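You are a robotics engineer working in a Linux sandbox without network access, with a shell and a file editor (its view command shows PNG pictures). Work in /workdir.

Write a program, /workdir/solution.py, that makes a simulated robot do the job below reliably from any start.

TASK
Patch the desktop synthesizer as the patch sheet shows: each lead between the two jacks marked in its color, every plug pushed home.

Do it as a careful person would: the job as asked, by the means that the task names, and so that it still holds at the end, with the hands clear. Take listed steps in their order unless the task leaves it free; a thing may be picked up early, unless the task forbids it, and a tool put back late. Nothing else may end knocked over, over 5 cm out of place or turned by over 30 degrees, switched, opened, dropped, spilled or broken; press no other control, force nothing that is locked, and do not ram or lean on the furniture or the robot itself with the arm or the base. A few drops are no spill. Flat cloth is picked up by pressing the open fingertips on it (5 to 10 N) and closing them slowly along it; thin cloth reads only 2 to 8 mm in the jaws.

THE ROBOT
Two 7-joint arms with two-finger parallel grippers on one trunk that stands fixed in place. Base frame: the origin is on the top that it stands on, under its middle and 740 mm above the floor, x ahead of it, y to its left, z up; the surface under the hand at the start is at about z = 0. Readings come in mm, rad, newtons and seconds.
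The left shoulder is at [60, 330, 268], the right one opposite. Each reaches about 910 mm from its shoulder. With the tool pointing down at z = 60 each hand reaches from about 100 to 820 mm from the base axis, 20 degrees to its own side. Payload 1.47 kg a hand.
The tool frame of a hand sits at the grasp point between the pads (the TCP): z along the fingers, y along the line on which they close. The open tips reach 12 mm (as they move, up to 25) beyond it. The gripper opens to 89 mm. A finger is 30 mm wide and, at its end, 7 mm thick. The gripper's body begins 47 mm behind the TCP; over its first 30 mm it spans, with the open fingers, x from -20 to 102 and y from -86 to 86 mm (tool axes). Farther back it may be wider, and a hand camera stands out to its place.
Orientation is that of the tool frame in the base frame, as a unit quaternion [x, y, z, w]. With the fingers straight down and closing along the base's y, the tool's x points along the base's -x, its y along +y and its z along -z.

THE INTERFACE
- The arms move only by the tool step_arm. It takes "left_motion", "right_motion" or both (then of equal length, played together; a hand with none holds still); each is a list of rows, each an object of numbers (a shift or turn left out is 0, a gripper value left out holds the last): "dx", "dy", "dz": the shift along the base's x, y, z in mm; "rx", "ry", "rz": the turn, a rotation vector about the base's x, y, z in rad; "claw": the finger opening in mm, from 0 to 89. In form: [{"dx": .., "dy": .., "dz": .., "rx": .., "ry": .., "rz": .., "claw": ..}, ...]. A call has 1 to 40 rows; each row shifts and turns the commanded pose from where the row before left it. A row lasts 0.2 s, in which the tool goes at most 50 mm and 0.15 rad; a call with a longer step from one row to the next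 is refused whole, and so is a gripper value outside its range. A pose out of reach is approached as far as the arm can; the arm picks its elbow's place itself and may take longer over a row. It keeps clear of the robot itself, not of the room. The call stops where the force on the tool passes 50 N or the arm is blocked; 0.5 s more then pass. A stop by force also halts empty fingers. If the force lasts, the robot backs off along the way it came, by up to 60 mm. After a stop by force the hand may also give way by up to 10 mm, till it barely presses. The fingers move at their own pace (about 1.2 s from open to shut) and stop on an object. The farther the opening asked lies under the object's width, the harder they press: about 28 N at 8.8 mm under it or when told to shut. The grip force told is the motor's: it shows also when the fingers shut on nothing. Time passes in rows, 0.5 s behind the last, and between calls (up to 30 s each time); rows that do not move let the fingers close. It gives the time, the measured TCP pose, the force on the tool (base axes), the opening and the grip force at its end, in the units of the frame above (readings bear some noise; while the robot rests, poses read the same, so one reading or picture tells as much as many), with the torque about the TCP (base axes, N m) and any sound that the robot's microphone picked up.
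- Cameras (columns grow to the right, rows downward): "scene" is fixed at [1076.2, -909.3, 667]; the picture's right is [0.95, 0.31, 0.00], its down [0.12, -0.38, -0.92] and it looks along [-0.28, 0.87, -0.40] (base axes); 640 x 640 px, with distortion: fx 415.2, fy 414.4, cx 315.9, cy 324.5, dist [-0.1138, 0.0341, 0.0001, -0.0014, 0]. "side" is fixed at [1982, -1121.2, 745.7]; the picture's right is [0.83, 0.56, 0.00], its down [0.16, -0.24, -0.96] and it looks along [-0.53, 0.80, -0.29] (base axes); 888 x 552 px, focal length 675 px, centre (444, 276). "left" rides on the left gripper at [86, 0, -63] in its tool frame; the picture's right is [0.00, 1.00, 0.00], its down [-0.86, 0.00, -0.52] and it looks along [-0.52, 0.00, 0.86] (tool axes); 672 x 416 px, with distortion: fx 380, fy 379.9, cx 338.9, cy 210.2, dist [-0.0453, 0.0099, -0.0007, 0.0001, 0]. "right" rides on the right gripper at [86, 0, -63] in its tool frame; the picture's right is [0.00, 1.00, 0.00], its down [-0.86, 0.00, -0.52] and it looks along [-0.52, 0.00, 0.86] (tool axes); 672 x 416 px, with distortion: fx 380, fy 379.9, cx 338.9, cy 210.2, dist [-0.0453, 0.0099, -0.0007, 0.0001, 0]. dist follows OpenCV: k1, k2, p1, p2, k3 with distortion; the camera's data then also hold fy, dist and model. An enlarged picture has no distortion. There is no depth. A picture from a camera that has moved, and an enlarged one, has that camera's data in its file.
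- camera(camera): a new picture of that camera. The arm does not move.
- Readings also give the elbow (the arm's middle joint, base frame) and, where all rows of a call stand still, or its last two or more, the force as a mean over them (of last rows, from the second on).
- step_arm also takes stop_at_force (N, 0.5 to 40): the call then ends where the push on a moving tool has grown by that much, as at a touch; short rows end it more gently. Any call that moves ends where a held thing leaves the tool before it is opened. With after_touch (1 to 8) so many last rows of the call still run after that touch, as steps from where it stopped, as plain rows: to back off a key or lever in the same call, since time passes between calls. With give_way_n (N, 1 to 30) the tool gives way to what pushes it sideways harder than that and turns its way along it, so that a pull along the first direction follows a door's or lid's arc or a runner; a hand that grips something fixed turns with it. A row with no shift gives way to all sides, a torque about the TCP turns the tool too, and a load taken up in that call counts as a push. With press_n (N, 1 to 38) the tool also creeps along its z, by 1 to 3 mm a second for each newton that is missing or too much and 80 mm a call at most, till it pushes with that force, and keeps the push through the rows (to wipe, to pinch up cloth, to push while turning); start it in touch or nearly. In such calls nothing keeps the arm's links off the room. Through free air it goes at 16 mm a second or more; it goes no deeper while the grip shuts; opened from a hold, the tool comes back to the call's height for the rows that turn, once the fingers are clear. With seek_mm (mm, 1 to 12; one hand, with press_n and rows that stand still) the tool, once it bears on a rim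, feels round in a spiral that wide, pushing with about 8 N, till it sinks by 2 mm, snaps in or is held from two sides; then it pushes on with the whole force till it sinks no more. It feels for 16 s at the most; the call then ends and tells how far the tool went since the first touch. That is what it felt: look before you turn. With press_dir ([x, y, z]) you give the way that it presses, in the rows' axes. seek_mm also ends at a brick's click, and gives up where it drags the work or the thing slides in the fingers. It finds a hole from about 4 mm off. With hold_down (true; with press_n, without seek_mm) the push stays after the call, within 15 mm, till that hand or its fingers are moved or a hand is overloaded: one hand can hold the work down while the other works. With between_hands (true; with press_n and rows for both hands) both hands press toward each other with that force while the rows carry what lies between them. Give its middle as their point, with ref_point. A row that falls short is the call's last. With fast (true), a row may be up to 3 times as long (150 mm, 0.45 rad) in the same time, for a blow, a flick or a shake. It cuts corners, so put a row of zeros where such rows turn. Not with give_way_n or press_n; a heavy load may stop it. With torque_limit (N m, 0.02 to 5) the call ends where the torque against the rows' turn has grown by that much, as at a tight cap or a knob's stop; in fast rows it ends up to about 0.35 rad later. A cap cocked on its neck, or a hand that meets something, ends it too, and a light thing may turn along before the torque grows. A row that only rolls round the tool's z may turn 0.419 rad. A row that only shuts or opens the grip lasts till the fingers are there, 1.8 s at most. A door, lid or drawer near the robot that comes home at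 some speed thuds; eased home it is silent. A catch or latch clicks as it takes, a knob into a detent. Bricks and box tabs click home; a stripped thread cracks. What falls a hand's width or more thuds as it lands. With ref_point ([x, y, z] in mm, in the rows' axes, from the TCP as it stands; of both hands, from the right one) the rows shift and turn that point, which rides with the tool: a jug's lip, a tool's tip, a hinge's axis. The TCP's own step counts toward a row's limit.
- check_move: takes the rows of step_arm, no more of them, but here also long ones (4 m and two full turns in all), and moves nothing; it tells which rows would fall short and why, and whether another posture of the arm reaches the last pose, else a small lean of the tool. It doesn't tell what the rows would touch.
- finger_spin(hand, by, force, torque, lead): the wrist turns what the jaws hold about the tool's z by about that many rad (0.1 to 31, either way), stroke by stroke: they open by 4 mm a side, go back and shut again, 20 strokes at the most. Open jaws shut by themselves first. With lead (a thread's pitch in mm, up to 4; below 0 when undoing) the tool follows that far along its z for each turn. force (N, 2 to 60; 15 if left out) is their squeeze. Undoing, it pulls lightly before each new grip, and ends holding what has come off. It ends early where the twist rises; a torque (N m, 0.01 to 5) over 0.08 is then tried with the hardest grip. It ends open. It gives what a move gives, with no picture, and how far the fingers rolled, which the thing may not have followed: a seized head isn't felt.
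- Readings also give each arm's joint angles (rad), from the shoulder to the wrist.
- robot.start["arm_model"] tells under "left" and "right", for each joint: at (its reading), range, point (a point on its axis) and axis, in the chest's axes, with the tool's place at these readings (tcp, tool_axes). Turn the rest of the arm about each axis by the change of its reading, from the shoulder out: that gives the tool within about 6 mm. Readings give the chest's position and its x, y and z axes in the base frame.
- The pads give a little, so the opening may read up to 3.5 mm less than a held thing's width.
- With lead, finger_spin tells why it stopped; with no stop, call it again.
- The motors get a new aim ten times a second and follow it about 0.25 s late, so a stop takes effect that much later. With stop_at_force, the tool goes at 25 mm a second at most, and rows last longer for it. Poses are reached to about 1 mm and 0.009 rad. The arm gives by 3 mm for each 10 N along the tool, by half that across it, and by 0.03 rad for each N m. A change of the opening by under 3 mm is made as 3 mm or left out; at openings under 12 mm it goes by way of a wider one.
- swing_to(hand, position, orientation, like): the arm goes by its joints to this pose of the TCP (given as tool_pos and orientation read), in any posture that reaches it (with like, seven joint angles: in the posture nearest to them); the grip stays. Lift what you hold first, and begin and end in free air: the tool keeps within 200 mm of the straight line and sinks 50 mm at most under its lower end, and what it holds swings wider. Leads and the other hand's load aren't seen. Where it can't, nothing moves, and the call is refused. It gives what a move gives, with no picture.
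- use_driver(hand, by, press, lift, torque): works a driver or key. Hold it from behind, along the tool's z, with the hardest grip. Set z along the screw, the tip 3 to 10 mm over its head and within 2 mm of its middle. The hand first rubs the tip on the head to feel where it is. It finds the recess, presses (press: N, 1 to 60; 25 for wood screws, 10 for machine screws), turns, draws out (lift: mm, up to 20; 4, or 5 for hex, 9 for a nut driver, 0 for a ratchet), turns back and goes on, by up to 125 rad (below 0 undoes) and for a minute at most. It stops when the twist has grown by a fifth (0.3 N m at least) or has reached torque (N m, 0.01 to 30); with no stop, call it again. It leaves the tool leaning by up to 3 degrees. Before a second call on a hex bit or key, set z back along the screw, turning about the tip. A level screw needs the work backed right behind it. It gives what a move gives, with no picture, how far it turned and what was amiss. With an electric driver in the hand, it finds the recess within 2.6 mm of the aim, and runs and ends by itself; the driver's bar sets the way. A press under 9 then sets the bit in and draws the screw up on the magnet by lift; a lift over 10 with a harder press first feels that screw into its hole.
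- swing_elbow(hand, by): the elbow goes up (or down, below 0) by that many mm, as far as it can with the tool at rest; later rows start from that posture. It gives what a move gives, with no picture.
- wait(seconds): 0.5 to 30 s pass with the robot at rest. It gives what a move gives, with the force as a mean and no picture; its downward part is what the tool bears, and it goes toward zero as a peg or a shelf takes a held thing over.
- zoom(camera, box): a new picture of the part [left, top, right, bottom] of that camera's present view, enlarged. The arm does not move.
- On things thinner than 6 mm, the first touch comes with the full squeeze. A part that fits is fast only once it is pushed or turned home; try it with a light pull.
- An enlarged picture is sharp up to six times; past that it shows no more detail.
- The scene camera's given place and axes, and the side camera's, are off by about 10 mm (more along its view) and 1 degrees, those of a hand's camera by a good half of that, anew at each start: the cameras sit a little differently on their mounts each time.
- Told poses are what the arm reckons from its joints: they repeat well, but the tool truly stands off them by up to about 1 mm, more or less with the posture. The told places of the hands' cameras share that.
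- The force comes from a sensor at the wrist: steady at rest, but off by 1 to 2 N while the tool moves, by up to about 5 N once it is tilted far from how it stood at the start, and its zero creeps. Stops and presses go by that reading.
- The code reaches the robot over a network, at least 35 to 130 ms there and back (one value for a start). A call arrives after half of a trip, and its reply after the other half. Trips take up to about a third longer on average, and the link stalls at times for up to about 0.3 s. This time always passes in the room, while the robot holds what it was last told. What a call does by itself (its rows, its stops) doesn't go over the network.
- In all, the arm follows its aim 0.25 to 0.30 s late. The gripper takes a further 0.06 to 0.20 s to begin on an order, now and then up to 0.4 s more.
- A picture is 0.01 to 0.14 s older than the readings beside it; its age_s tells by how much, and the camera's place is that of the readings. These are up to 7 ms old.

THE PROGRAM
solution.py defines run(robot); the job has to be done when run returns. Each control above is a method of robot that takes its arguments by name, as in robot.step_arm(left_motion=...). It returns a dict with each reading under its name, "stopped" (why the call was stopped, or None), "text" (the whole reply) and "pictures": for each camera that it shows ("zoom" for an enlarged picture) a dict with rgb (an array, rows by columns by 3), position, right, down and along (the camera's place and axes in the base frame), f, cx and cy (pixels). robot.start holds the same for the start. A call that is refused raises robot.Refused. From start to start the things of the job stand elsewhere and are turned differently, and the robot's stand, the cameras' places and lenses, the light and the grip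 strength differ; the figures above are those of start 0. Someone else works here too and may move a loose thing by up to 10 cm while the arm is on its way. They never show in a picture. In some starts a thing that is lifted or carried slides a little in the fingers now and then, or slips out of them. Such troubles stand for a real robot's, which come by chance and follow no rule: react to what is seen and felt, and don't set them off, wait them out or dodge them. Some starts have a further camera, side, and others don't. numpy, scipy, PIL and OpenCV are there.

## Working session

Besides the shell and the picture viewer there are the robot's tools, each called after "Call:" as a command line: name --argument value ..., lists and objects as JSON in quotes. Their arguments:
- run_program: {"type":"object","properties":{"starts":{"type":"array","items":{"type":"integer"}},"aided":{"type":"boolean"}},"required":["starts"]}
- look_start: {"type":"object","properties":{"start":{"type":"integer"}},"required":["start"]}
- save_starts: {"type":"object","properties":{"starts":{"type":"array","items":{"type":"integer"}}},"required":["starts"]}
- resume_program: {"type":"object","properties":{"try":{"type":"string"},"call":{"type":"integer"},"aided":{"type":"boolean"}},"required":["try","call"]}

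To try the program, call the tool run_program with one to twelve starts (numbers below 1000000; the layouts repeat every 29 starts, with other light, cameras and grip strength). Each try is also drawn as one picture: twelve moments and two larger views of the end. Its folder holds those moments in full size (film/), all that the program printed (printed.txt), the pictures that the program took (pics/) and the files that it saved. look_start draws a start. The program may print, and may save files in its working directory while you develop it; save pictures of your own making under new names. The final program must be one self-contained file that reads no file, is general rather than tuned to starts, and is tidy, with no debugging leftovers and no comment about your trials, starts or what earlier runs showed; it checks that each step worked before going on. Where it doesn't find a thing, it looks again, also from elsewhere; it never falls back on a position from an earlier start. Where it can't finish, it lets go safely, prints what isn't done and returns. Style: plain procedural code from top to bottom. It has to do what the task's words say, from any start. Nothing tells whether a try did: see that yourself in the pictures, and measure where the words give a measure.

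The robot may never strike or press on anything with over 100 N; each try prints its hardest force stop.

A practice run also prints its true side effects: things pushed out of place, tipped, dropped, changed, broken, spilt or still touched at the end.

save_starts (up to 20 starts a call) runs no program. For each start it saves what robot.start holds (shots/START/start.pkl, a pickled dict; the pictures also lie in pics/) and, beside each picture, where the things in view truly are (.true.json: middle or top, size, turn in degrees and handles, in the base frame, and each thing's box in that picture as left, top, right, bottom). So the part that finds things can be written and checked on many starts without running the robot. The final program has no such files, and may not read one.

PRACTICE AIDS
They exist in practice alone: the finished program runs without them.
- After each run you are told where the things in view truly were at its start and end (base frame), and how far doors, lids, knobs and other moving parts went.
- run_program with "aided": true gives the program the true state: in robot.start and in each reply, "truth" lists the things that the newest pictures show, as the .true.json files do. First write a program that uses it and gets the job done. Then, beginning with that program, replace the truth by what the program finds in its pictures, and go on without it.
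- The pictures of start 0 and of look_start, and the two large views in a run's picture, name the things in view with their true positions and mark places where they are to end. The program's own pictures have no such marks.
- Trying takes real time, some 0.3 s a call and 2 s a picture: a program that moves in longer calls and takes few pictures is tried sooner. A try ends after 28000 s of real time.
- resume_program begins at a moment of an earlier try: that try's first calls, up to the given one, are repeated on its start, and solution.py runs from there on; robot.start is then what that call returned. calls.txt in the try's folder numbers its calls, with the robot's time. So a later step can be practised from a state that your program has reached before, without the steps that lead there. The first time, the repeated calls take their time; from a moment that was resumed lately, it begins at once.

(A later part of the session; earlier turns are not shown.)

```bash
cd /workdir && cat src/i_plan.py
```

```text
# ---------------------------------------------------------------- planning a plug's way
#
# A plug is picked up lying, and so sits aslant in the fingers.  Its tip is set into the jack's mouth and the hand
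# goes on over the jack, which stands the plug up.

def station_pose(station):
    axes = tool_axes(*station[1:])
    return station.place - axes @ FINGERTIPS, axes


def holding(point, place, axes):
    """The station that has this point of the tool at that place."""
    yaw, roll, pitch = Rotation.from_matrix(axes * [1, -1, -1]).as_euler("ZXY")
    return Station(place + axes @ (FINGERTIPS - point), yaw, -pitch, roll)


def station_now(hand):
    return holding(np.zeros(3), *pose_now(hand))


def raised(station, height):
    return station._replace(place=np.r_[station.place[:2], height])


def lifted(station, by):
    return raised(station, station.place[2] + by)


def foot_of(hand):
    return S.arms[hand].points[0] * [1, 1, 0]


def wrist_turn(hand, station):
    return wrap(station.yaw - yaw_of(station.place - foot_of(hand)))


def way_through(hand, stations):
    """Stations in short steps; the way goes round the arms' feet and keeps the wrist off its stop."""
    feet, way = [foot_of(other_hand(hand)), foot_of(hand)], []
    for a, b in zip(stations, stations[1:]):
        first, last = (np.r_[wrist_turn(hand, s), s.lean, s.roll, np.linalg.norm((s.place - feet)[:, :2], axis=1).clip(0, 260)]
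                       for s in (a, b))
        steps = int(np.ceil(max(np.linalg.norm(b.place - a.place) / 40, *np.abs(last - first)[:3] / [0.25, 0.15, 0.15], 1)))
        for share in np.arange(1, steps + 1) / steps:
            place, (wrist, lean, roll, *radii) = a.place + (b.place - a.place) * share, first + (last - first) * share
            for foot, radius in zip(feet, radii):
                out = (place - foot) * [1, 1, 0]
                place = place + unit(out) * max(0, radius - np.linalg.norm(out))
            way.append(Station(place, yaw_of(place - foot_of(hand)) + wrist, lean, roll))
    return way


def strain_at(hand, stations, count=12):
    """The least awkwardness with which the arm takes each station; infinite where it cannot."""
    arm = S.arms[hand]
    positions, axes = (np.repeat(part, count, 0) for part in zip(*map(station_pose, stations)))
    q, good = solve_joints(arm, first_guesses(arm, positions, count), (positions, axes), 22)
    strain = np.full(len(q), np.inf)
    for rows in np.array_split(np.flatnonzero(good & (limit_margin(arm, q) > 0.14)), len(q) // 400 + 1):
        if len(rows):
            strain[rows] = np.where(clearance(arm, q[rows], PARKED) > 0, awkwardness(arm, q[rows]), np.inf)
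    return strain.reshape(-1, count).min(1)


def follow(hand, tracks, stations):
    """Let the arm follow stations from each (first posture, present posture, worst awkwardness) that can."""
    first, q, worst = tracks
    arm = S.arms[hand]
    for station in stations:
        if len(q):
            q, reached = solve_joints(arm, q, station_pose(station), 5)
            good = reached & (limit_margin(arm, q) > 0.14) & (clearance(arm, q, PARKED) > 0)
            first, q, worst = first[good], q[good], np.maximum(worst, awkwardness(arm, q))[good]
    return first, q, worst


def present_track(hand):
    q = joints(hand)[None]
    return q, q, np.zeros(1)


def first_tracks(hand, pick, standing):
    """Postures over the plug, unlike each other, followed down to it; or only the present one."""
    over = raised(pick, HOVER_HEIGHT)
    if standing:
        return follow(hand, present_track(hand), way_through(hand, [station_now(hand), over, pick]))
    starts = []
    for q in postures(S.arms[hand], station_pose(over), PARKED, ARCH_HEIGHT, 72) if gripper_fits(pick) else []:
        if all(np.abs(q - other).max() > 0.25 for other in starts):
            starts.append(q)
    starts = np.array(starts[:14]).reshape(-1, 7)
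    return follow(hand, (starts, starts, np.zeros(len(starts))), way_through(hand, [over, pick]))


def gripper_spheres(station):
    position, axes = station_pose(station)
    spheres = np.array(FINGER_SPHERES + GRIPPER_SPHERES, float)
    return spheres[:, :3] @ axes.T + position, spheres[:, 3]


def gripper_fits(station, floor=0.0):
    centres, radii = gripper_spheres(station)
    return (np.minimum(room_at(centres), centres[:, 2] - floor) > radii).all()


def dip_of(plug):
    return np.arcsin(-plug.axis[2])


def seating_grips(plug, rolls):
    """The pads take only a short piece of the barrel, with their rear corner, so that it can turn."""
    place, dip = plug.point - (PINCH_TO_TIP - POINT_TO_TIP) * plug.axis, dip_of(plug)
    leans = {max(-0.1, np.pi / 2 - tilt - dip): cost for tilt, cost in GRIP_TILTS[::-1]}
    grips = [SimpleNamespace(plug=plug, tilt=np.pi / 2 - dip - lean, cost=cost + 1.5 * abs(roll),
                             pick=holding(PINCH, place, turn(roll * plug.axis) @ tool_axes(yaw_of(plug.axis), lean)))
             for lean, cost in leans.items() if lean < 0.75 for roll in rolls]
    floor = plug.point[2] - BARREL_RADIUS - 15 * np.sin(max(dip, 0))
    return [grip for grip in grips if gripper_fits(grip.pick, floor - 0.5)]


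def moving_grips(plug, rolls):
    """Grips that serve only to lay the plug elsewhere."""
    return [SimpleNamespace(plug=plug, tilt=np.pi / 2 - flip, cost=abs(lean) + 1.5 * abs(roll),
                            pick=holding(np.array([-22 * lean, 0, 19 + 6 * abs(lean) + 3 * abs(roll)]), plug.point,
                                         turn(roll * plug.axis) @ tool_axes(yaw_of(plug.axis) + flip, lean)))
            for flip in (0, np.pi) for lean in (0, 0.4, -0.4) for roll in rolls]


def mishaps(hand, station):
    """The cost of trying again, there, what has gone wrong before."""
    return sum(cost * (np.linalg.norm(old.place - station.place) / 30 + np.abs(wrap(old.yaw - station.yaw)) / spread
                       + (abs(old.lean - station.lean) + abs(old.roll - station.roll)) / 0.2 < 1)
               for failed, old, cost, spread in S.mishaps if failed == hand)


def takings(grips, standing):
    """The grips that a hand can reach, each with that hand and its tracks."""
    found = [SimpleNamespace(plug=grip.plug, tilt=grip.tilt, pick=grip.pick, cost=grip.cost + mishaps(hand, grip.pick),
                             hand=hand, tracks=first_tracks(hand, grip.pick, standing))
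             for hand in ([standing] if standing else HANDS) for grip in grips]
    return [taking for taking in found if len(taking.tracks[0])]


def jack_station(jack, yaw, back, height):
    """The pinch so far before the jack and so high over it."""
    place = to_base(S.synth, JACKS[jack] + UP * height) - back * heading(yaw)
    return holding(PINCH, place, tool_axes(yaw, -UPRIGHT_TILT))


def jack_mark(jack, yaw):
    return Station(to_base(S.synth, JACKS[jack]), yaw)


def seating_stations(jack, yaw):
    """Looking at the jack, with the tip in its mouth, and with the plug at home."""
    return [jack_station(jack, yaw, back, height) for back, height in ((19, 40), (21, 22), (0, PINCH_TO_TIP - PIN_LENGTH))]


def loose_count(colour):
    return sum(jack not in S.seated for jack in S.patch[colour])


def seated_jack(colour):
    return next((jack for jack in S.patch[colour] if jack in S.seated), None)


def arch_points():
    """Points along the cables that rise from the seated plugs."""
    points, angle = [np.array([[9999.0, 0, 0]])], np.linspace(0, np.pi, 13)[:, None]
    for colour in set(S.seated.values()):
        ends = JACKS[[jack for jack in S.seated if S.seated[jack] == colour]]
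        height = 0.45 * np.sqrt(max(CABLE_LENGTH ** 2 - (np.ptp(ends, axis=0) ** 2).sum(), 0)) if len(ends) == 2 else 30
        points.append(ends[0] + (ends[-1] - ends[0]) * (1 - np.cos(angle)) / 2 + UP * (35 + height * np.sin(angle)))
    return to_base(S.synth, np.concatenate(points))


def brushing(station, arches):
    """How much the gripper would push into the cables; the camera, which can hook them, counts most."""
    centres, radii = gripper_spheres(station)
    depth = radii + 15 - pair_distances(centres, arches).min(1)
    return np.maximum(depth, 0) @ [4 if sphere[0] > 50 else 1 for sphere in FINGER_SPHERES + GRIPPER_SPHERES] / 150


def hidden(station, jack, arches):
    """How near the seated plugs and their cables come to the camera's line of sight to the jack."""
    position, axes = station_pose(station)
    sight = np.linspace(position + axes @ CAMERA_IN_TOOL, to_base(S.synth, JACKS[jack]), 20)
    things = np.concatenate([arches] + [to_base(S.synth, JACKS[[j]] + [[0, 0, 8], [0, 0, 22]]) for j in S.seated])
    return max(0, 18 - pair_distances(sight, things).min()) / 6


def hand_yaw(hand, station):
    """The station's yaw, counted on through the turn of the wrist."""
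    return yaw_of(station.place - foot_of(hand)) + wrist_turn(hand, station)


def windings(hand, pick, last, anchor):
    """The cable leaves the fingers away from the camera: how far it has to go round them to its seated end,
    after the straight way and after the way round the other side of that end."""
    before, after = yaw_of(anchor - pick.place), yaw_of(anchor - last.place)
    sweep = wrap(after - before)
    angle = wrap(pick.yaw + np.pi - before) + hand_yaw(hand, last) - hand_yaw(hand, pick) - sweep
    return np.abs(angle), np.abs(angle + 2 * np.pi * np.sign(sweep)) + 0.5


def cable_cost(hand, pick, last, other_end, hanging):
    """A far plug that is not seated comes to lie as planned only if that is about behind the hand."""
    if hanging:
        angle = wrap(last.yaw + np.pi - yaw_of(other_end - last.place))
        return np.interp(np.abs(angle), (0, 0.7, 1.25, 1.9, np.pi), (0, 0.1, 1, 5, 9))
    return (np.interp(np.minimum(*windings(hand, pick, last, other_end)), (0, 1.9, 2.6, 3.3, 6.5), (0, 0.25, 1, 3.5, 7))
            + 0.1 * np.abs(hand_yaw(hand, last) - hand_yaw(hand, pick)))


def remembered(key, work):
    """Work a thing out only once for each state of the panel."""
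    key = key, frozenset(S.seated), tuple(np.round(S.synth.origin / 15))
    if key not in S.memory:
        S.memory[key] = work()
    return S.memory[key]


def jack_costs(hand, jack):
    """For each yaw at the jack: what the other cables have against it, and the arm's strain."""
    def work():
        stations, arches = [seating_stations(jack, yaw) for yaw in S.synth.yaw + JACK_YAWS], arch_points()
        cost = [brushing(home, arches) + hidden(first, jack, arches) if abs(wrist_turn(hand, home)) < 3.05 else np.inf
                for first, _, home in stations]
        strain = strain_at(hand, [station for three in stations for station in three[::2]])
        return np.array(cost), strain.reshape(-1, 2).max(1)

    return remembered((hand, "jack", jack), work)


def seating_costs(colour, hand, pick):
    """For each jack and each lie of the far plug: (jack, far plug, cost of each yaw till the lead is patched, strain)."""
    anchor = seated_jack(colour)
    for jack in set(S.patch[colour]) - {anchor}:
        last = jack_mark(jack, S.synth.yaw + JACK_YAWS)
        cost, strain = jack_costs(hand, jack)
        ends = loose_ends(colour, jack) if anchor is None else [(0, lying_plug(to_base(S.synth, JACKS[anchor]), 0))]
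        for further, far in ends if strain.min() < np.inf else []:
            cable = cable_cost(hand, pick, last, far.point, anchor is None)
            yield jack, far, cost + further + cable + mishaps(hand, last), strain


def feet_distance(points):
    return pair_distances(np.atleast_2d(points)[:, :2], np.array([foot_of(hand)[:2] for hand in HANDS])).min()


def table_margin(place):
    """How far the place lies within that part of the table on which things were seen."""
    return cv2.pointPolygonTest(S.table, place[:2], True)


def crowding(points, colour):
    """Grows as the points near the other leads that lie about."""
    others = [np.linspace(p[0].point, p[-1].point, 20) for c, p in S.lying.items() if c != colour and p]
    nearest = min([pair_distances(np.atleast_2d(points), line).min() for line in others], default=70)
    return max(0, 70 - nearest) / 30


def lying_plug(place, yaw, dip=LOOSE_END_DIP):
    return SimpleNamespace(point=place, axis=np.cos(dip) * heading(yaw) - np.sin(dip) * UP, score=0)


def touchdown_of(plug):
    """Where a hanging plug's tip is set down, so that it is drawn a little before it lies like this."""
    return plug.point + (POINT_TO_TIP + 8) * heading(yaw_of(plug.axis)) - 9 * UP


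def table_cost(plug):
    """What speaks against the plug's lying there on the table."""
    both = np.array([plug.point, touchdown_of(plug)])
    room, margin = room_at(both).min(), table_margin(both[1])
    if room < 35 or margin < 0 or feet_distance(both) < 105:
        return np.inf
    return max(0, 35 - margin) / 30 + max(0, 65 - room) / 30


def panel_cost(plug, colour):
    """And on the panel, where it is hard to see on a module of its own colour."""
    u = to_frame(S.synth, plug.point)[0]
    shades = MODULE_RGB[np.clip((u + [196, 216, 236]) // 54, 0, 7).astype(int)]
    alike = np.mean(unit(shades) @ unit(np.array(COLOURS[colour])) > 0.97)
    return 0.8 + 0.8 * alike + 2 * (colour == "white") if abs(u) < 175 else np.inf


def resting_places(jack, colour):
    """Where the loose plug may lie, on the table or the panel, while the other sits in the jack: (cost, plug)."""
    hole, arches, places = to_base(S.synth, JACKS[jack]), arch_points(), []
    others = arches[np.linalg.norm((arches - hole)[:, :2], axis=1) > 5, :2]
    spots = [JACKS[jack] + LOOSE_END_REACH * heading(angle) for angle in np.radians(np.arange(0, 360, 10))]
    spots = [spot - PANEL_HEIGHT * UP for spot in spots if spot[1] < SYNTH_HALF[1]]
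    spots += [np.array([JACKS[jack, 0] + way * LOOSE_END_REACH, -30, 0]) for way in (-1, 1)]
    for spot in spots:
        place = to_base(S.synth, spot + 9 * UP)
        plug = lying_plug(place, yaw_of(place - hole))
        cost = panel_cost(plug, colour) if spot[2] == 0 else table_cost(plug)
        gaps = pair_distances(np.linspace(hole, place, 8)[2:, :2], others).min(1, initial=999)
        if cost < np.inf and gaps[-1] > 70:
            places.append((cost + crowding(place, colour) + max(0, 35 - gaps.min()) / 20, plug))
    return places


def scattered_cost(colour, plug):
    """About what it would cost to go on from the plug, however it comes to lie round about there."""
    yaw, costs = yaw_of(plug.axis), []
    for shift, twist in (((0, 0), 0), ((5, 20), 0.3), ((-15, -20), -0.3)):
        grips = seating_grips(lying_plug(plug.point + turn(UP * yaw)[:, :2] @ shift, yaw + twist, dip_of(plug)), ROLLS[:3])
        hopes = [grip.cost + (cost + np.maximum(strain, later)).min() for hand in (HANDS if grips else [])
                 for grip, strain in zip(grips, strain_at(hand, [grip.pick for grip in grips], 8)) if strain < np.inf
                 for _, _, cost, later in seating_costs(colour, hand, grip.pick)]
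        costs.append(min(hopes + [HOPELESS * loose_count(colour)]))
    return np.mean(costs)


def outlook(colour, plug):
    """The same, but no less than a plan for the plug as it lies truly costs."""
    rough, worst = scattered_cost(colour, plug), 1.5 * HOPELESS * loose_count(colour)
    plan = best_seating(colour, [plug], None, 30) if rough < HOPELESS * loose_count(colour) else None
    return max(rough, plan.cost) if plan else worst


def loose_ends(colour, jack):
    """How the far plug could lie while the other sits in the jack: (cost till it is seated too, plug)."""
    def work():
        places = resting_places(jack, colour)
        seated, S.seated = S.seated, {**S.seated, jack: colour}
        ends = [(cost + outlook(colour, plug), plug) for cost, plug in places]
        S.seated = seated
        return ends

    return remembered(("ends", jack), work)


def carry_height(first, last, arches):
    near = pair_distances(arches[:, :2], np.linspace(first, last, 12)[:, :2]).min(1) < 35
    return np.clip(arches[near, 2].max(initial=0) + 35, 135, 225)


def tethered_leg(hand, pick, last, anchor, arches):
    """From the pick to the last station, over the cables between, on that side of the seated end that winds least."""
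    height, detour = carry_height(pick.place, last.place, arches), []
    if np.argmin(windings(hand, pick, last, anchor)):
        first, sweep = yaw_of(pick.place - anchor), wrap(yaw_of(last.place - anchor) - yaw_of(pick.place - anchor))
        for share in (1 / 3, 2 / 3):
            place = anchor + 55 * heading(first + share * (sweep - 2 * np.pi * np.sign(sweep)))
            yaw = (1 - share) * hand_yaw(hand, pick) + share * hand_yaw(hand, last)
            detour.append(raised(Station(place, yaw), max(height, 175)))
    nearer = pick._replace(place=pick.place + (anchor - pick.place) * (height - 110) / 450)
    return [pick, lifted(pick, 30), raised(nearer, max(height, pick.place[2] + 55)), *detour, raised(last, height), last]


def hanging_legs(pick, last, touchdown, arches, hanging_height):
    """From the pick to over the far plug's place, and from there, laying the lead down, to the last station."""
    first = touchdown + HANGS_BEHIND * heading(last.yaw)
    height, level = carry_height(first, first + 0.75 * (last.place - first), arches), first[2] + HANGS_BELOW
    over = raised(Station(first, last.yaw), level + 30)
    drawn = raised(Station(first + 0.35 * (last.place - first), last.yaw), max(level - 35, height))
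    return [[pick, lifted(pick, 30), raised(Station(pick.place - 60 * heading(pick.yaw), pick.yaw), hanging_height),
             raised(over, max(hanging_height, level + 30)), over],
            [over, raised(over, level), drawn, raised(last, height), last]]


def hanging_clear(way, arches):
    """Whether a lead that hangs from the fingers passes everything on the level part of the way."""
    top = max(s.place[2] for s in way)
    points = np.array([s.place - HANGS_BEHIND * heading(s.yaw) - UP * drop for s in way if s.place[2] > top - 1
                       for drop in (60, 130, 200, 255)])
    return min(room_at(points).min() - 25, feet_distance(points) - 90, pair_distances(points, arches).min() - 45) > 0


def seating_legs(taking, last, far, hanging, arches):
    """The legs of the way to the jack; a hanging lead is carried at the least height at which it passes everything."""
    if not hanging:
        return [way_through(taking.hand, tethered_leg(taking.hand, taking.pick, last, far.point, arches))]
    for height in (345, 400, 470, 540):
        legs = [way_through(taking.hand, leg) for leg in hanging_legs(taking.pick, last, touchdown_of(far), arches, height)]
        if hanging_clear(legs[0], arches):
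            return legs
    return None


def strains_cable(colour, taking, leg):
    """Whether the leg takes the plug farther from the lead's seated end than the cable allows."""
    if seated_jack(colour) is None:
        return False
    top = to_base(S.synth, JACKS[seated_jack(colour)] + 35 * UP)
    reach = np.linalg.norm([station.place - top for station in [taking.pick, *leg]], axis=1)
    return reach.max() > max(reach[0] + 8, CABLE_LENGTH)


def tried_out(colour, taking, legs, after, cost, **more):
    """The plan, if the cable allows its legs and the arm can follow them and the stations after them; or None."""
    if legs is None or strains_cable(colour, taking, legs[0]):
        return None
    first, _, worst = follow(taking.hand, taking.tracks, sum(legs, []) + way_through(taking.hand, after))
    if len(first) == 0:
        return None
    return SimpleNamespace(taking=taking, legs=legs, cost=cost + worst.min(), posture=first[worst.argmin()], **more)


def cheapest(*plans):
    return min(filter(None, plans), key=lambda plan: plan.cost, default=None)


def seating_choices(colour, options):
    """Every way to seat a plug, as (hoped cost, cost without strain, taking, jack, the far plug, yaw)."""
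    choices = []
    for taking in options:
        switch = 0.3 * (np.abs(joints(other_hand(taking.hand)) - PARKED).max() > 0.35)
        for jack, far, cost, strain in seating_costs(colour, taking.hand, taking.pick):
            cost = cost + switch + taking.cost
            hope = cost + np.maximum(strain, taking.tracks[2].min())
            choices += [(hope[k], cost[k], taking, jack, far, S.synth.yaw + JACK_YAWS[k]) for k in np.flatnonzero(hope < np.inf)]
    return sorted(choices, key=lambda choice: choice[0])


def plan_seating(colour, options, patience):
    """The best plan found to seat a plug after one of these takings, or None."""
    arches, hanging, best, tried = arch_points(), seated_jack(colour) is None, None, []
    for hope, cost, taking, jack, far, yaw in seating_choices(colour, options):
        if len(tried) > patience or best and (hope > best.cost - 0.1 or len(tried) > 40):
            break
        if tried.count((id(taking), jack, yaw)) < 3:
            tried.append((id(taking), jack, yaw))
            seating = seating_stations(jack, yaw)
            legs = seating_legs(taking, seating[0], far, hanging, arches)
            best = cheapest(best, tried_out(colour, taking, legs, seating + [raised(seating[-1], HOVER_HEIGHT)], cost,
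                                            jack=jack, yaw=yaw, laid=[far] * hanging))
    return best


def best_seating(colour, plugs, standing, patience):
    """Rolled grips are tried only where the straight ones give no easy plan."""
    best = None
    for rolls in (ROLLS[:1], ROLLS[1:3], ROLLS[3:]):
        if best is None or best.cost > 1.5 + 4 * abs(rolls[0]):
            grips = [grip for plug in plugs for grip in seating_grips(plug, rolls)]
            best = cheapest(best, plan_seating(colour, takings(grips, standing), patience))
    return best


def laying_places(colour, held):
    """Where to lay the held plug for a better pick: (cost till the lead is patched, plug).  A free lead trails after it."""
    if seated_jack(colour) is not None:
        return loose_ends(colour, seated_jack(colour))
    length, places = CABLE_LENGTH + 2 * POINT_TO_CABLE, []
    others = [plug.point for plug in S.lying[colour] if np.linalg.norm(plug.point - held.point) > 100]
    far = np.r_[(others + [held.point - length * heading(yaw_of(held.axis))])[0][:2], 10]
    for angle in np.radians(np.arange(-180, 180, 10)):
        for drawn in (0, 60, 120):
            yaw = yaw_of(held.point - far) + angle
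            plug = lying_plug(far + (length + drawn) * heading(yaw), yaw, 0)
            line = np.linspace(far, plug.point, 12)[2:]
            if room_at(line).min() > 5:
                places.append((table_cost(plug) + 0.3 * crowding(line, colour) + abs(angle), plug))
    places = [place for place in sorted(places, key=lambda place: place[0])[:15] if place[0] < np.inf]
    places.sort(key=lambda place: place[0] + scattered_cost(colour, place[1]))
    return [(cost + outlook(colour, plug), plug) for cost, plug in places[:5]]


def plan_laying(colour, options):
    """The best plan found to lay a plug down, after one of these takings, where it can be picked up well; or None."""
    best, before = None, S.laid_at[colour] + [plug.point for plug in S.lying[colour]]
    choices = [(cost + taking.cost + 2 * sum(np.linalg.norm(laid.point - old) < 45 for old in before), taking, laid)
               for held in {id(taking.plug): taking.plug for taking in options}.values()
               for cost, laid in laying_places(colour, held) for taking in options if taking.plug is held]
    for cost, taking, laid in sorted(choices, key=lambda choice: choice[0] + choice[1].tracks[2].min())[:200]:
        if best and cost + taking.tracks[2].min() > best.cost - 0.1:
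            break
        old, new = (tool_axes(yaw_of(plug.axis), -dip_of(plug)) for plug in (taking.plug, laid))
        position, axes = station_pose(taking.pick)
        down = holding((taking.plug.point - position) @ axes, laid.point + 7 * UP, new @ old.T @ axes)
        if gripper_fits(down):
            height = max(taking.pick.place[2] + 45, carry_height(taking.pick.place, down.place, arch_points()) - 25)
            after = [lifted(down, 25), down, raised(down, HOVER_HEIGHT)]
            leg = way_through(taking.hand, [taking.pick, raised(taking.pick, height), raised(down, height), after[0]])
            best = cheapest(best, tried_out(colour, taking, [leg], after, cost, jack=None, laid=[laid]))
    return best


def choose_plan(colour, plugs, standing=None):
    """Seat a plug if that is easy enough, else lay it down better; the more often it was moved, the less picky."""
    seating = best_seating(colour, plugs, standing, 250)
    if seating and seating.cost < 6 + 2 * len(S.laid_at[colour]):
        return seating
    for rolls in (ROLLS[:1], ROLLS[1:]):
        laying = plan_laying(colour, takings([g for plug in plugs for g in moving_grips(plug, rolls)], standing))
        if laying:
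            return laying if seating is None or laying.cost < seating.cost - 1 else seating
    return seating
```

```bash
cd /workdir && cat src/j_handle.py src/k_run.py
```

```text
# ---------------------------------------------------------------- handling a plug

def go_along(hand, way, step=25.0, **options):
    """Move along the stations; anything that stops the hand is a setback."""
    stopped = glide(hand, [station_pose(station) for station in way], step, **options)
    if stopped:
        raise Setback("the hand was stopped: " + stopped)


def can_follow(hand, way):
    return len(follow(hand, present_track(hand), way)[0]) > 0


def settle(hand, pose, tolerance):
    """Correct what is left of the way to a pose close by."""
    for _ in range(4):
        if np.linalg.norm(pose_now(hand)[0] - pose[0]) > tolerance:
            glide(hand, [pose], 4)


def grip_width(hand):
    return S.reading[hand + "_grip_width"]


def check_grip(hand, least=9.0):
    if not least < grip_width(hand) < 2 * BARREL_RADIUS + 2:
        raise Setback("the fingers have no good hold of the plug (%.1f mm)" % grip_width(hand))


def pick_up(hand, pick, least):
    """The fingertips go down round the barrel, or till they feel what it lies on; deeper if the hold is poor."""
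    above = lifted(pick, 18)
    go_along(hand, way_through(hand, [station_now(hand), raised(pick, HOVER_HEIGHT), above]), 35)
    command("wait", seconds=0.5)
    settle(hand, station_pose(above), 1.2)
    for deeper in (0, 2):
        pose = station_pose(lifted(pick, -deeper))
        touched = glide(hand, [pose], 3, stop_at_force=4)
        if touched:
            note("touched at", (pose_now(hand)[0] - pose[0]))
            glide(hand, [shifted(pose_now(hand), UP)])
        else:
            settle(hand, pose, 0.8)
        set_grip(hand, 0)
        note_held("picked", hand)
        width = grip_width(hand)
        if least < width < 2 * BARREL_RADIUS + 2:
            return
        set_grip(hand, READY_OPENING)
        if touched:
            break
    raise Setback("the fingers got no good hold of the plug (%.1f mm)" % width)


def aim(hand, jack):
    """Where the camera sees the jack, and the picture, which shows the plug too."""
    place = to_base(S.synth, JACKS[jack])
    view = close = held_picture(hand, place + 17 * heading(np.arange(8) * np.pi / 4))
    spots = {number: pixel for number, pixel in spot_jacks(view, S.synth, 8).items() if number == jack}
    if not spots:
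        view = look(hand)
        spots = fit_synth(view, S.synth, (12, 5))[1]
    if not spots:
        raise Setback("the jack is not where it was")
    offsets = []
    for number, pixel in spots.items():
        camera, sight = ray(view, pixel)
        offsets.append(camera + sight * (place[2] - camera[2]) / sight[2] - to_base(S.synth, JACKS[number]))
    offset = np.median(offsets, 0)
    note("hole offset", offset, len(spots))
    S.synth = frame(S.synth.origin + 0.3 * offset, S.synth.yaw)
    return place + offset, close


def pinch_now(hand):
    position, axes = pose_now(hand)
    return position + axes @ PINCH


def push_now(hand):
    return force_now(hand) - S.force_zero


def feel_tip(hand, hole, tilt, view):
    """Touch the panel beside the jack and look again: gives where the ball of the plug's tip is in the tool."""
    position, axes = pose_now(hand)
    beside = hole + 5 * axes[:, 1] - axes @ (PINCH + PINCH_TO_TIP * held_axis(tilt))
    glide(hand, [(np.r_[beside[:2], position[2] - 3], axes)], 4, stop_at_force=3)
    if not glide(hand, [shifted(pose_now(hand), (hole[2] + 14 - pinch_now(hand)[2]) * UP)], 1.2, stop_at_force=2.5):
        raise Setback("the pin did not meet the panel")
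    views = [view, held_picture(hand)]
    note_view("tip", *views, hole=hole, tilt=tilt)
    note_held("touch %.1f" % (pinch_now(hand) - hole)[2], hand)
    return find_tip(views, hole[2] + PIN_RADIUS, tilt)


def stand_up(hand, hole, yaw, ball):
    """Set the tip into the jack's mouth and, pressing lightly, take the pinch over it; tells whether the tip is in."""
    axes, ahead = pose_now(hand)[1], heading(yaw)
    reach, caught = (axes @ (ball - PINCH)) @ ahead, False
    glide(hand, [shifted(pose_now(hand), 4 * UP)], 4)
    for height in (3.5, 1.7, 0):
        glide(hand, [(hole - np.clip(reach / 15, 0, 1) * ahead + (PIN_RADIUS + height) * UP - axes @ ball, axes)], 3)
    for count in range(12):
        rest = (hole - pinch_now(hand)) @ ahead + (1.5 if caught else 0)
        if count and (rest < 0.5 or not caught and reach - rest > 11):
            break
        steps = int(np.clip(np.ceil(rest), 1, 4))
        shift = ahead * min(rest / steps, 1.0) + caught * axes[:, 1] * np.clip(0.4 * push_now(hand) @ axes[:, 1], -1, 1) / steps
        step_rows(hand, [{}] * (2 * (count == 0)) + [dict(dx=shift[0], dy=shift[1])] * steps,
                  press_n=float(np.clip(2.7 + S.force_zero[2], 1, 6)), press_dir=[0, 0, -1])
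        check_grip(hand, 7)
        caught = caught or push_now(hand) @ ahead < -2
        note_held("arc %s" % ((pinch_now(hand) - hole) @ np.c_[ahead, axes[:, 1], UP]), hand)
    sunk = np.linalg.norm(ball - PINCH) + PIN_RADIUS - (pinch_now(hand) - hole)[2]
    note("caught", caught, "sunk", sunk)
    return caught or reach < 9 and sunk > 1.8


def press(hand, most, lowest):
    """Push down in steps, giving way sideways, till the plug snaps in and a little more; tells whether it did."""
    snapped, waited, push = False, 0, push_now(hand)
    note("from", pinch_now(hand)[2] - lowest)
    while not (snapped and push[2] > 13) and waited < 4 and pinch_now(hand)[2] > lowest:
        down = np.clip(0.35 * ((17 if snapped else most) - push[2]), 0, 2.2)
        before = pinch_now(hand)[2]
        if step_rows(hand, [dict(dx=0.27 * push[0], dy=0.27 * push[1], dz=-down)]):
            break
        waited += snapped or down < 1 and before - pinch_now(hand)[2] < 0.3
        snapped, push = snapped or "snap" in S.reading["text"], push_now(hand)
        note("  press", pinch_now(hand)[2] - lowest, push, snapped)
    for _ in range(2):
        push = push_now(hand)
        if np.linalg.norm(push) > 5:
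            step_rows(hand, [dict(dx=0.15 * push[0], dy=0.15 * push[1], dz=0.27 * push[2])])
    return snapped


def held_by_jack(hand):
    """Whether the plug resists a small move to the side."""
    pose, pushes = pose_now(hand), []
    for way in (1, -1):
        glide(hand, [shifted(pose, 3 * way * pose[1][:, 1] + UP)], 3)
        pushes.append(push_now(hand) @ pose[1][:, 1])
    glide(hand, [pose], 3)
    note("sideways", np.array(pushes))
    return pushes[1] - pushes[0] > 4


def push_in(plan):
    """Put the held plug into the jack and press it home, with a new grip if it slides or sticks."""
    hand, S.trying = plan.taking.hand, jack_mark(plan.jack, plan.yaw)
    for _ in range(3):
        go_along(hand, seating_stations(plan.jack, plan.yaw)[:1], 5, stop_at_force=6)
        check_grip(hand, FIRM_WIDTH - 0.3)
        hole, view = aim(hand, plan.jack)
        S.force_zero = force_now(hand)
        ball = feel_tip(hand, hole, S.tilt, view)
        S.tilt = np.arctan2(*(ball - PINCH)[[0, 2]])
        if stand_up(hand, hole, plan.yaw, ball):
            if press(hand, 30, hole[2] + 13):
                return
            note_held("stuck", hand)
            if held_by_jack(hand):
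                break
            S.tilt = UPRIGHT_TILT
        glide(hand, [shifted(pose_now(hand), 14 * UP)], 5)
    else:
        raise Setback("the pin did not find the jack")
    for _ in range(2):
        set_grip(hand, READY_OPENING)
        axes = tool_axes(plan.yaw, -UPRIGHT_TILT)
        glide(hand, [(hole + 22 * UP - axes @ [0, 0, 19], axes)], 3, stop_at_force=8)
        set_grip(hand, 0)
        note_held("regrip", hand)
        if press(hand, 42, hole[2] + 13):
            return
    raise Setback("the plug did not go home")


def let_go(hand):
    set_grip(hand, RELEASE_OPENING)
    clear = lifted(station_now(hand), 30)
    glide(hand, [station_pose(clear)], 10)
    glide(hand, [station_pose(raised(clear, max(HOVER_HEIGHT, clear.place[2])))])
    set_grip(hand, READY_OPENING)


def carry(plan):
    """Take the held plug along the plan's legs, letting a hanging lead come to rest between them."""
    hand = plan.taking.hand
    for count, leg in enumerate(plan.legs):
        if count:
            note_hang(plan)
            command("wait", seconds=2)
        go_along(hand, leg, 12 if count else 25)
        check_grip(hand)
    note_far(plan)
    if plan.jack is None:
        glide(hand, [shifted(pose_now(hand), -25 * UP)], 5, stop_at_force=4)


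def carry_out(colour, plan):
    hand, S.tilt = plan.taking.hand, plan.taking.tilt
    pick_up(hand, plan.taking.pick, 9 if plan.jack is None else FIRM_WIDTH)
    carry(plan)
    S.lying[colour] = plan.laid
    if plan.jack is None:
        S.laid_at[colour].append(plan.laid[0].point)
    else:
        push_in(plan)
        S.seated[plan.jack], S.seating[plan.jack] = colour, plan
    let_go(hand)
    note_far(plan)


def put_down(hand, colour):
    """After a setback: lay down what the fingers may hold, and lift the hand clear."""
    laid = []
    if 1.5 < grip_width(hand) < RELEASE_OPENING - 2:
        glide(hand, [shifted(pose_now(hand), 25 * UP)], 8)
        axis = pose_now(hand)[1] @ held_axis(max(S.tilt, 0.9))
        plug = SimpleNamespace(point=pinch_now(hand) + (PINCH_TO_TIP - POINT_TO_TIP) * axis, axis=axis)
        held = SimpleNamespace(hand=hand, plug=plug, pick=station_now(hand), cost=0, tracks=present_track(hand))
        plan = plan_laying(colour, [held])
        try:
            if plan:
                carry(plan)
                laid = plan.laid
        except Setback as setback:
            print("While laying it down:", setback)
    S.lying[colour] = laid
    let_go(hand)

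# ---------------------------------------------------------------- the job

def find_synth_again(views):
    """Follow the synthesizer if the pictures show that it has been moved."""
    near = max(len(fit_synth(view, S.synth, (5,))[1]) for view in views)
    far = find_synth(views, S.synth.origin, 130, S.synth.yaw + np.radians(np.arange(-24, 25, 3)))
    if len(far[1]) > max(5, 2 * near):
        note("synth moved", far[0].origin - S.synth.origin, near, len(far[1]))
        S.synth = far[0]


def plausible(plug):
    """The panel's colours can look like a plug, so more is asked of one seen there."""
    return plug.score > 0.72 or room_at(plug.point[None] * [1, 1, 0])[0] > 10


def search(colours, places, twist=0.0):
    """Look at one place after another (u, v) till the loose plugs of these colours have been seen."""
    for colour in colours:
        S.lying[colour] = []
    for u, v in places:
        missing = [colour for colour in colours if len(S.lying[colour]) < loose_count(colour)]
        if not missing:
            return
        target = to_base(S.synth, [u, v, -PANEL_HEIGHT])
        views = look_round(target, twist)
        note_view("search", *views, centre=target)
        if abs(u) < SYNTH_HALF[0] and views:
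            find_synth_again(views)
        for colour in missing:
            for plug in find_plugs(colour, views, target, 290, 0.6):
                apart = [np.linalg.norm(plug.point - known.point) for known in S.lying[colour]]
                if plausible(plug) and len(apart) < loose_count(colour) and all(20 < d < CABLE_LENGTH + 70 for d in apart):
                    note("found", colour, plug.score, to_frame(S.synth, plug.point), plug.axis @ S.synth.axes)
                    S.lying[colour].append(plug)


def look_at_plug(hand, colour, point, over):
    """Close pictures from several sides of the station over the point; gives the plug as they show it, or None."""
    corners = point + 95 * np.array([[1, 0, 0], [-1, 0, 0], [0, 1, 0], [0, -1, 0]])
    views, best = [], None
    for shift, lean in (((0, 65), 0.1), ((0, -65), 0.1), ((-70, 0), 0.3), ((70, 0), -0.1), ((0, 0), 0.1), ((0, 0), None)):
        viewpoint = over if lean is None else Station(over.place + turn(UP * over.yaw)[:, :2] @ shift, over.yaw, lean)
        way = way_through(hand, [station_now(hand), viewpoint])
        if not can_follow(hand, way):
            continue
        go_along(hand, way, 40)
        views.append(look_closer(hand, corners))
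        if len(views) > 1:
            best = max(filter(plausible, find_plugs(colour, views, point, 130, 0.62)), default=None,
                       key=lambda seen: seen.score - np.linalg.norm(seen.point - point) / 500)
            if len(views) > 3 or best and best.score > 0.82:
                break
    note_view("plug", *views, centre=point, colour=colour)
    return best


def measure_plug(colour, taking):
    """Look at the plug from over its pick, and once more if it lies far from there."""
    over = raised(taking.pick, HOVER_HEIGHT)
    seen = look_at_plug(taking.hand, colour, taking.plug.point, over)
    if seen is None:
        raise Setback("the %s plug is not where it was" % colour)
    off = (seen.point - taking.plug.point) * [1, 1, 0]
    if np.linalg.norm(off) > 40:
        seen = look_at_plug(taking.hand, colour, seen.point, over._replace(place=over.place + off)) or seen
    note_seen(colour, seen, taking.plug)
    S.lying[colour] = [seen if plug is taking.plug else plug for plug in S.lying[colour]]
    return seen


def robot_agrees(plan):
    """Ask the robot whether it will reach the plug and the jack; a place that it won't is shunned from now on."""
    hand, pick = plan.taking.hand, plan.taking.pick
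    way = way_through(hand, [station_now(hand), raised(pick, HOVER_HEIGHT), pick])
    checks = [(way, [pick], pick)]
    if plan.jack is not None:
        checks.append((way + sum(plan.legs, []), seating_stations(plan.jack, plan.yaw), jack_mark(plan.jack, plan.yaw)))
    for stations, ends, mark in checks:
        if falls_short(hand, list(map(station_pose, stations)), list(map(station_pose, ends))):
            S.mishaps.append((hand, mark, HOPELESS, 0.2))
            return False
    return True


def stand_by(plan):
    S.hand, S.trying = plan.taking.hand, plan.taking.pick
    park(other_hand(S.hand))
    travel(S.hand, plan.posture)


def approach(colour):
    """Bring a hand over a loose plug of the lead and measure the plug; gives the plan to go on from there."""
    measured = None
    for _ in range(6):
        plan = choose_plan(colour, S.lying[colour])
        if plan is None:
            raise Setback("no way to take a plug of the %s lead" % colour)
        note("plan", colour, describe(plan))
        stand_by(plan)
        if plan.taking.plug is not measured:
            measured = measure_plug(colour, plan.taking)
            first, plan = plan, choose_plan(colour, [measured], S.hand)
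            if plan is None or (plan.jack is None) > (first.jack is None) or plan.cost > first.cost + 1:
                continue
            note("then", describe(plan))
        if robot_agrees(plan):
            S.trying = plan.taking.pick
            return plan
    raise Setback("no steady plan for the %s lead" % colour)


def approach_seated(colour):
    """Gives a plan to pull the lead's seated plug out and seat it anew, which lays its loose plug elsewhere."""
    old = S.seating[seated_jack(colour)]
    grip = SimpleNamespace(plug=None, tilt=UPRIGHT_TILT, pick=seating_stations(old.jack, old.yaw)[-1], cost=0)
    S.mishaps.append((old.taking.hand, jack_mark(old.jack, old.yaw), 3, 0.6))
    del S.seated[old.jack]
    try:
        plan = plan_seating(colour, takings([grip], None), 250)
        if plan is None:
            raise Setback("no way to seat the %s lead anew" % colour)
        note("pull", colour, describe(plan))
        stand_by(plan)
    except Setback:
        S.seated[old.jack] = colour
        raise
    return plan


def find_lead(colour, twist):
    near = to_frame(S.synth, S.last_place[colour])[:2]
    places = sorted(SEARCH_PLACES, key=lambda place: np.linalg.norm(place - near))
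    search([colour], [(np.clip(near[0], -150, 150), -90)] + places, twist)


def patch_lead(colour):
    """Seat the lead's loose plugs, looking for them anew after each setback."""
    setbacks = 0
    for attempt in range(9):
        if loose_count(colour) == 0:
            return
        try:
            S.trying = None
            if setbacks > 2 and loose_count(colour) == 1:
                setbacks = 0
                carry_out(colour, approach_seated(colour))
                continue
            if not S.lying[colour]:
                find_lead(colour, 0.5 * (attempt % 3 - 1))
            carry_out(colour, approach(colour))
            note_scene(colour)
            setbacks = 0
        except Setback as setback:
            print("The %s lead: %s" % (colour, setback))
            note_scene("fail_" + colour)
            setbacks += 1
            if S.trying is not None:
                S.mishaps.append((S.hand, S.trying, 1.5, 0.6))
                S.last_place[colour] = S.trying.place
            put_down(S.hand, colour)


def check_panel():
    """Look at the seated plugs from several sides; those that don't show are no longer counted as seated."""
    unseen = set(S.seated)
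    for hand, twist in zip(2 * (S.hand, other_hand(S.hand)), (0, 0, 0.4, 0.4)):
        if unseen:
            park(other_hand(hand))
            for view in panel_views(hand, twist):
                note_view("check", view)
                for colour in {S.seated[jack] for jack in unseen}:
                    image = likeness(view, colour, view.f / 380)
                    for jack in unseen & set(S.patch[colour]):
                        barrel = to_base(S.synth, JACKS[jack] + np.outer([4, 9, 14, 19], UP))
                        if in_picture(view, barrel).all() and sample(view, barrel[None], image).min() > 0.5:
                            unseen.remove(jack)
    for jack in unseen:
        print("No %s plug shows in %s." % (S.seated.pop(jack), JACK_NAMES[jack]))


def lead_order():
    """From one end of the panel to the other, beginning where an arm's foot stands in front of it."""
    feet = to_frame(S.synth, [foot_of(hand) for hand in HANDS])
    way = -1 if any(v < 0 and 0 < u < SYNTH_HALF[0] + 35 for u, v, _ in feet) else 1
    return sorted(S.patch, key=lambda colour: way * JACKS[S.patch[colour], 0].mean())


def get_ready(robot):
    S.robot, S.reading = robot, robot.start
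    S.arms = {hand: make_arm(robot.start, hand) for hand in HANDS}
    S.mount = {hand: np.zeros(6) for hand in HANDS}
    S.synth = S.sheet = None
    S.lens, S.colour_table, S.patch, S.seated, S.seating, S.lying, S.memory = {}, {}, {}, {}, {}, {}, {}
    S.free_height, S.hand, S.mishaps = SHEET_HEIGHT + 20, HANDS[0], []


def look_things_over():
    survey()
    views = calibrate_hands()
    for hand in HANDS:
        learn_colours(hand, views)
    S.patch = read_patch()
    S.laid_at = {colour: [] for colour in S.patch}
    S.last_place = {colour: S.synth.origin for colour in S.patch}
    search(list(S.patch), SEARCH_PLACES[:3])
    known = [plug.point for plugs in S.lying.values() for plug in plugs] + [foot_of(hand) for hand in HANDS]
    known += list(to_base(S.synth, [[u, -200, 0] for u in (-SYNTH_HALF[0], SYNTH_HALF[0])]))
    known += list(to_base(S.synth, [[u, 220, 0] for u in (-360, 360)]))
    S.table = cv2.convexHull(np.array(known, np.float32)[:, :2].copy())


def run(robot):
    get_ready(robot)
    try:
        look_things_over()
        for _ in range(3):
            for colour in lead_order():
                patch_lead(colour)
            check_panel()
            if not any(loose_count(colour) for colour in S.patch):
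                break
    except Setback as setback:
        print("Stopping:", setback)
    for hand in HANDS:
        try:
            park(hand)
        except Setback as setback:
            print("The %s hand stays where it is: %s" % (hand, setback))
    undone = ["%s in %s" % (colour, JACK_NAMES[jack]) for colour in S.patch for jack in S.patch[colour] if jack not in S.seated]
    if undone or not S.patch:
        print("Not done:", ", ".join(undone) or "no lead is patched")
    else:
        print("All leads are patched.")
```

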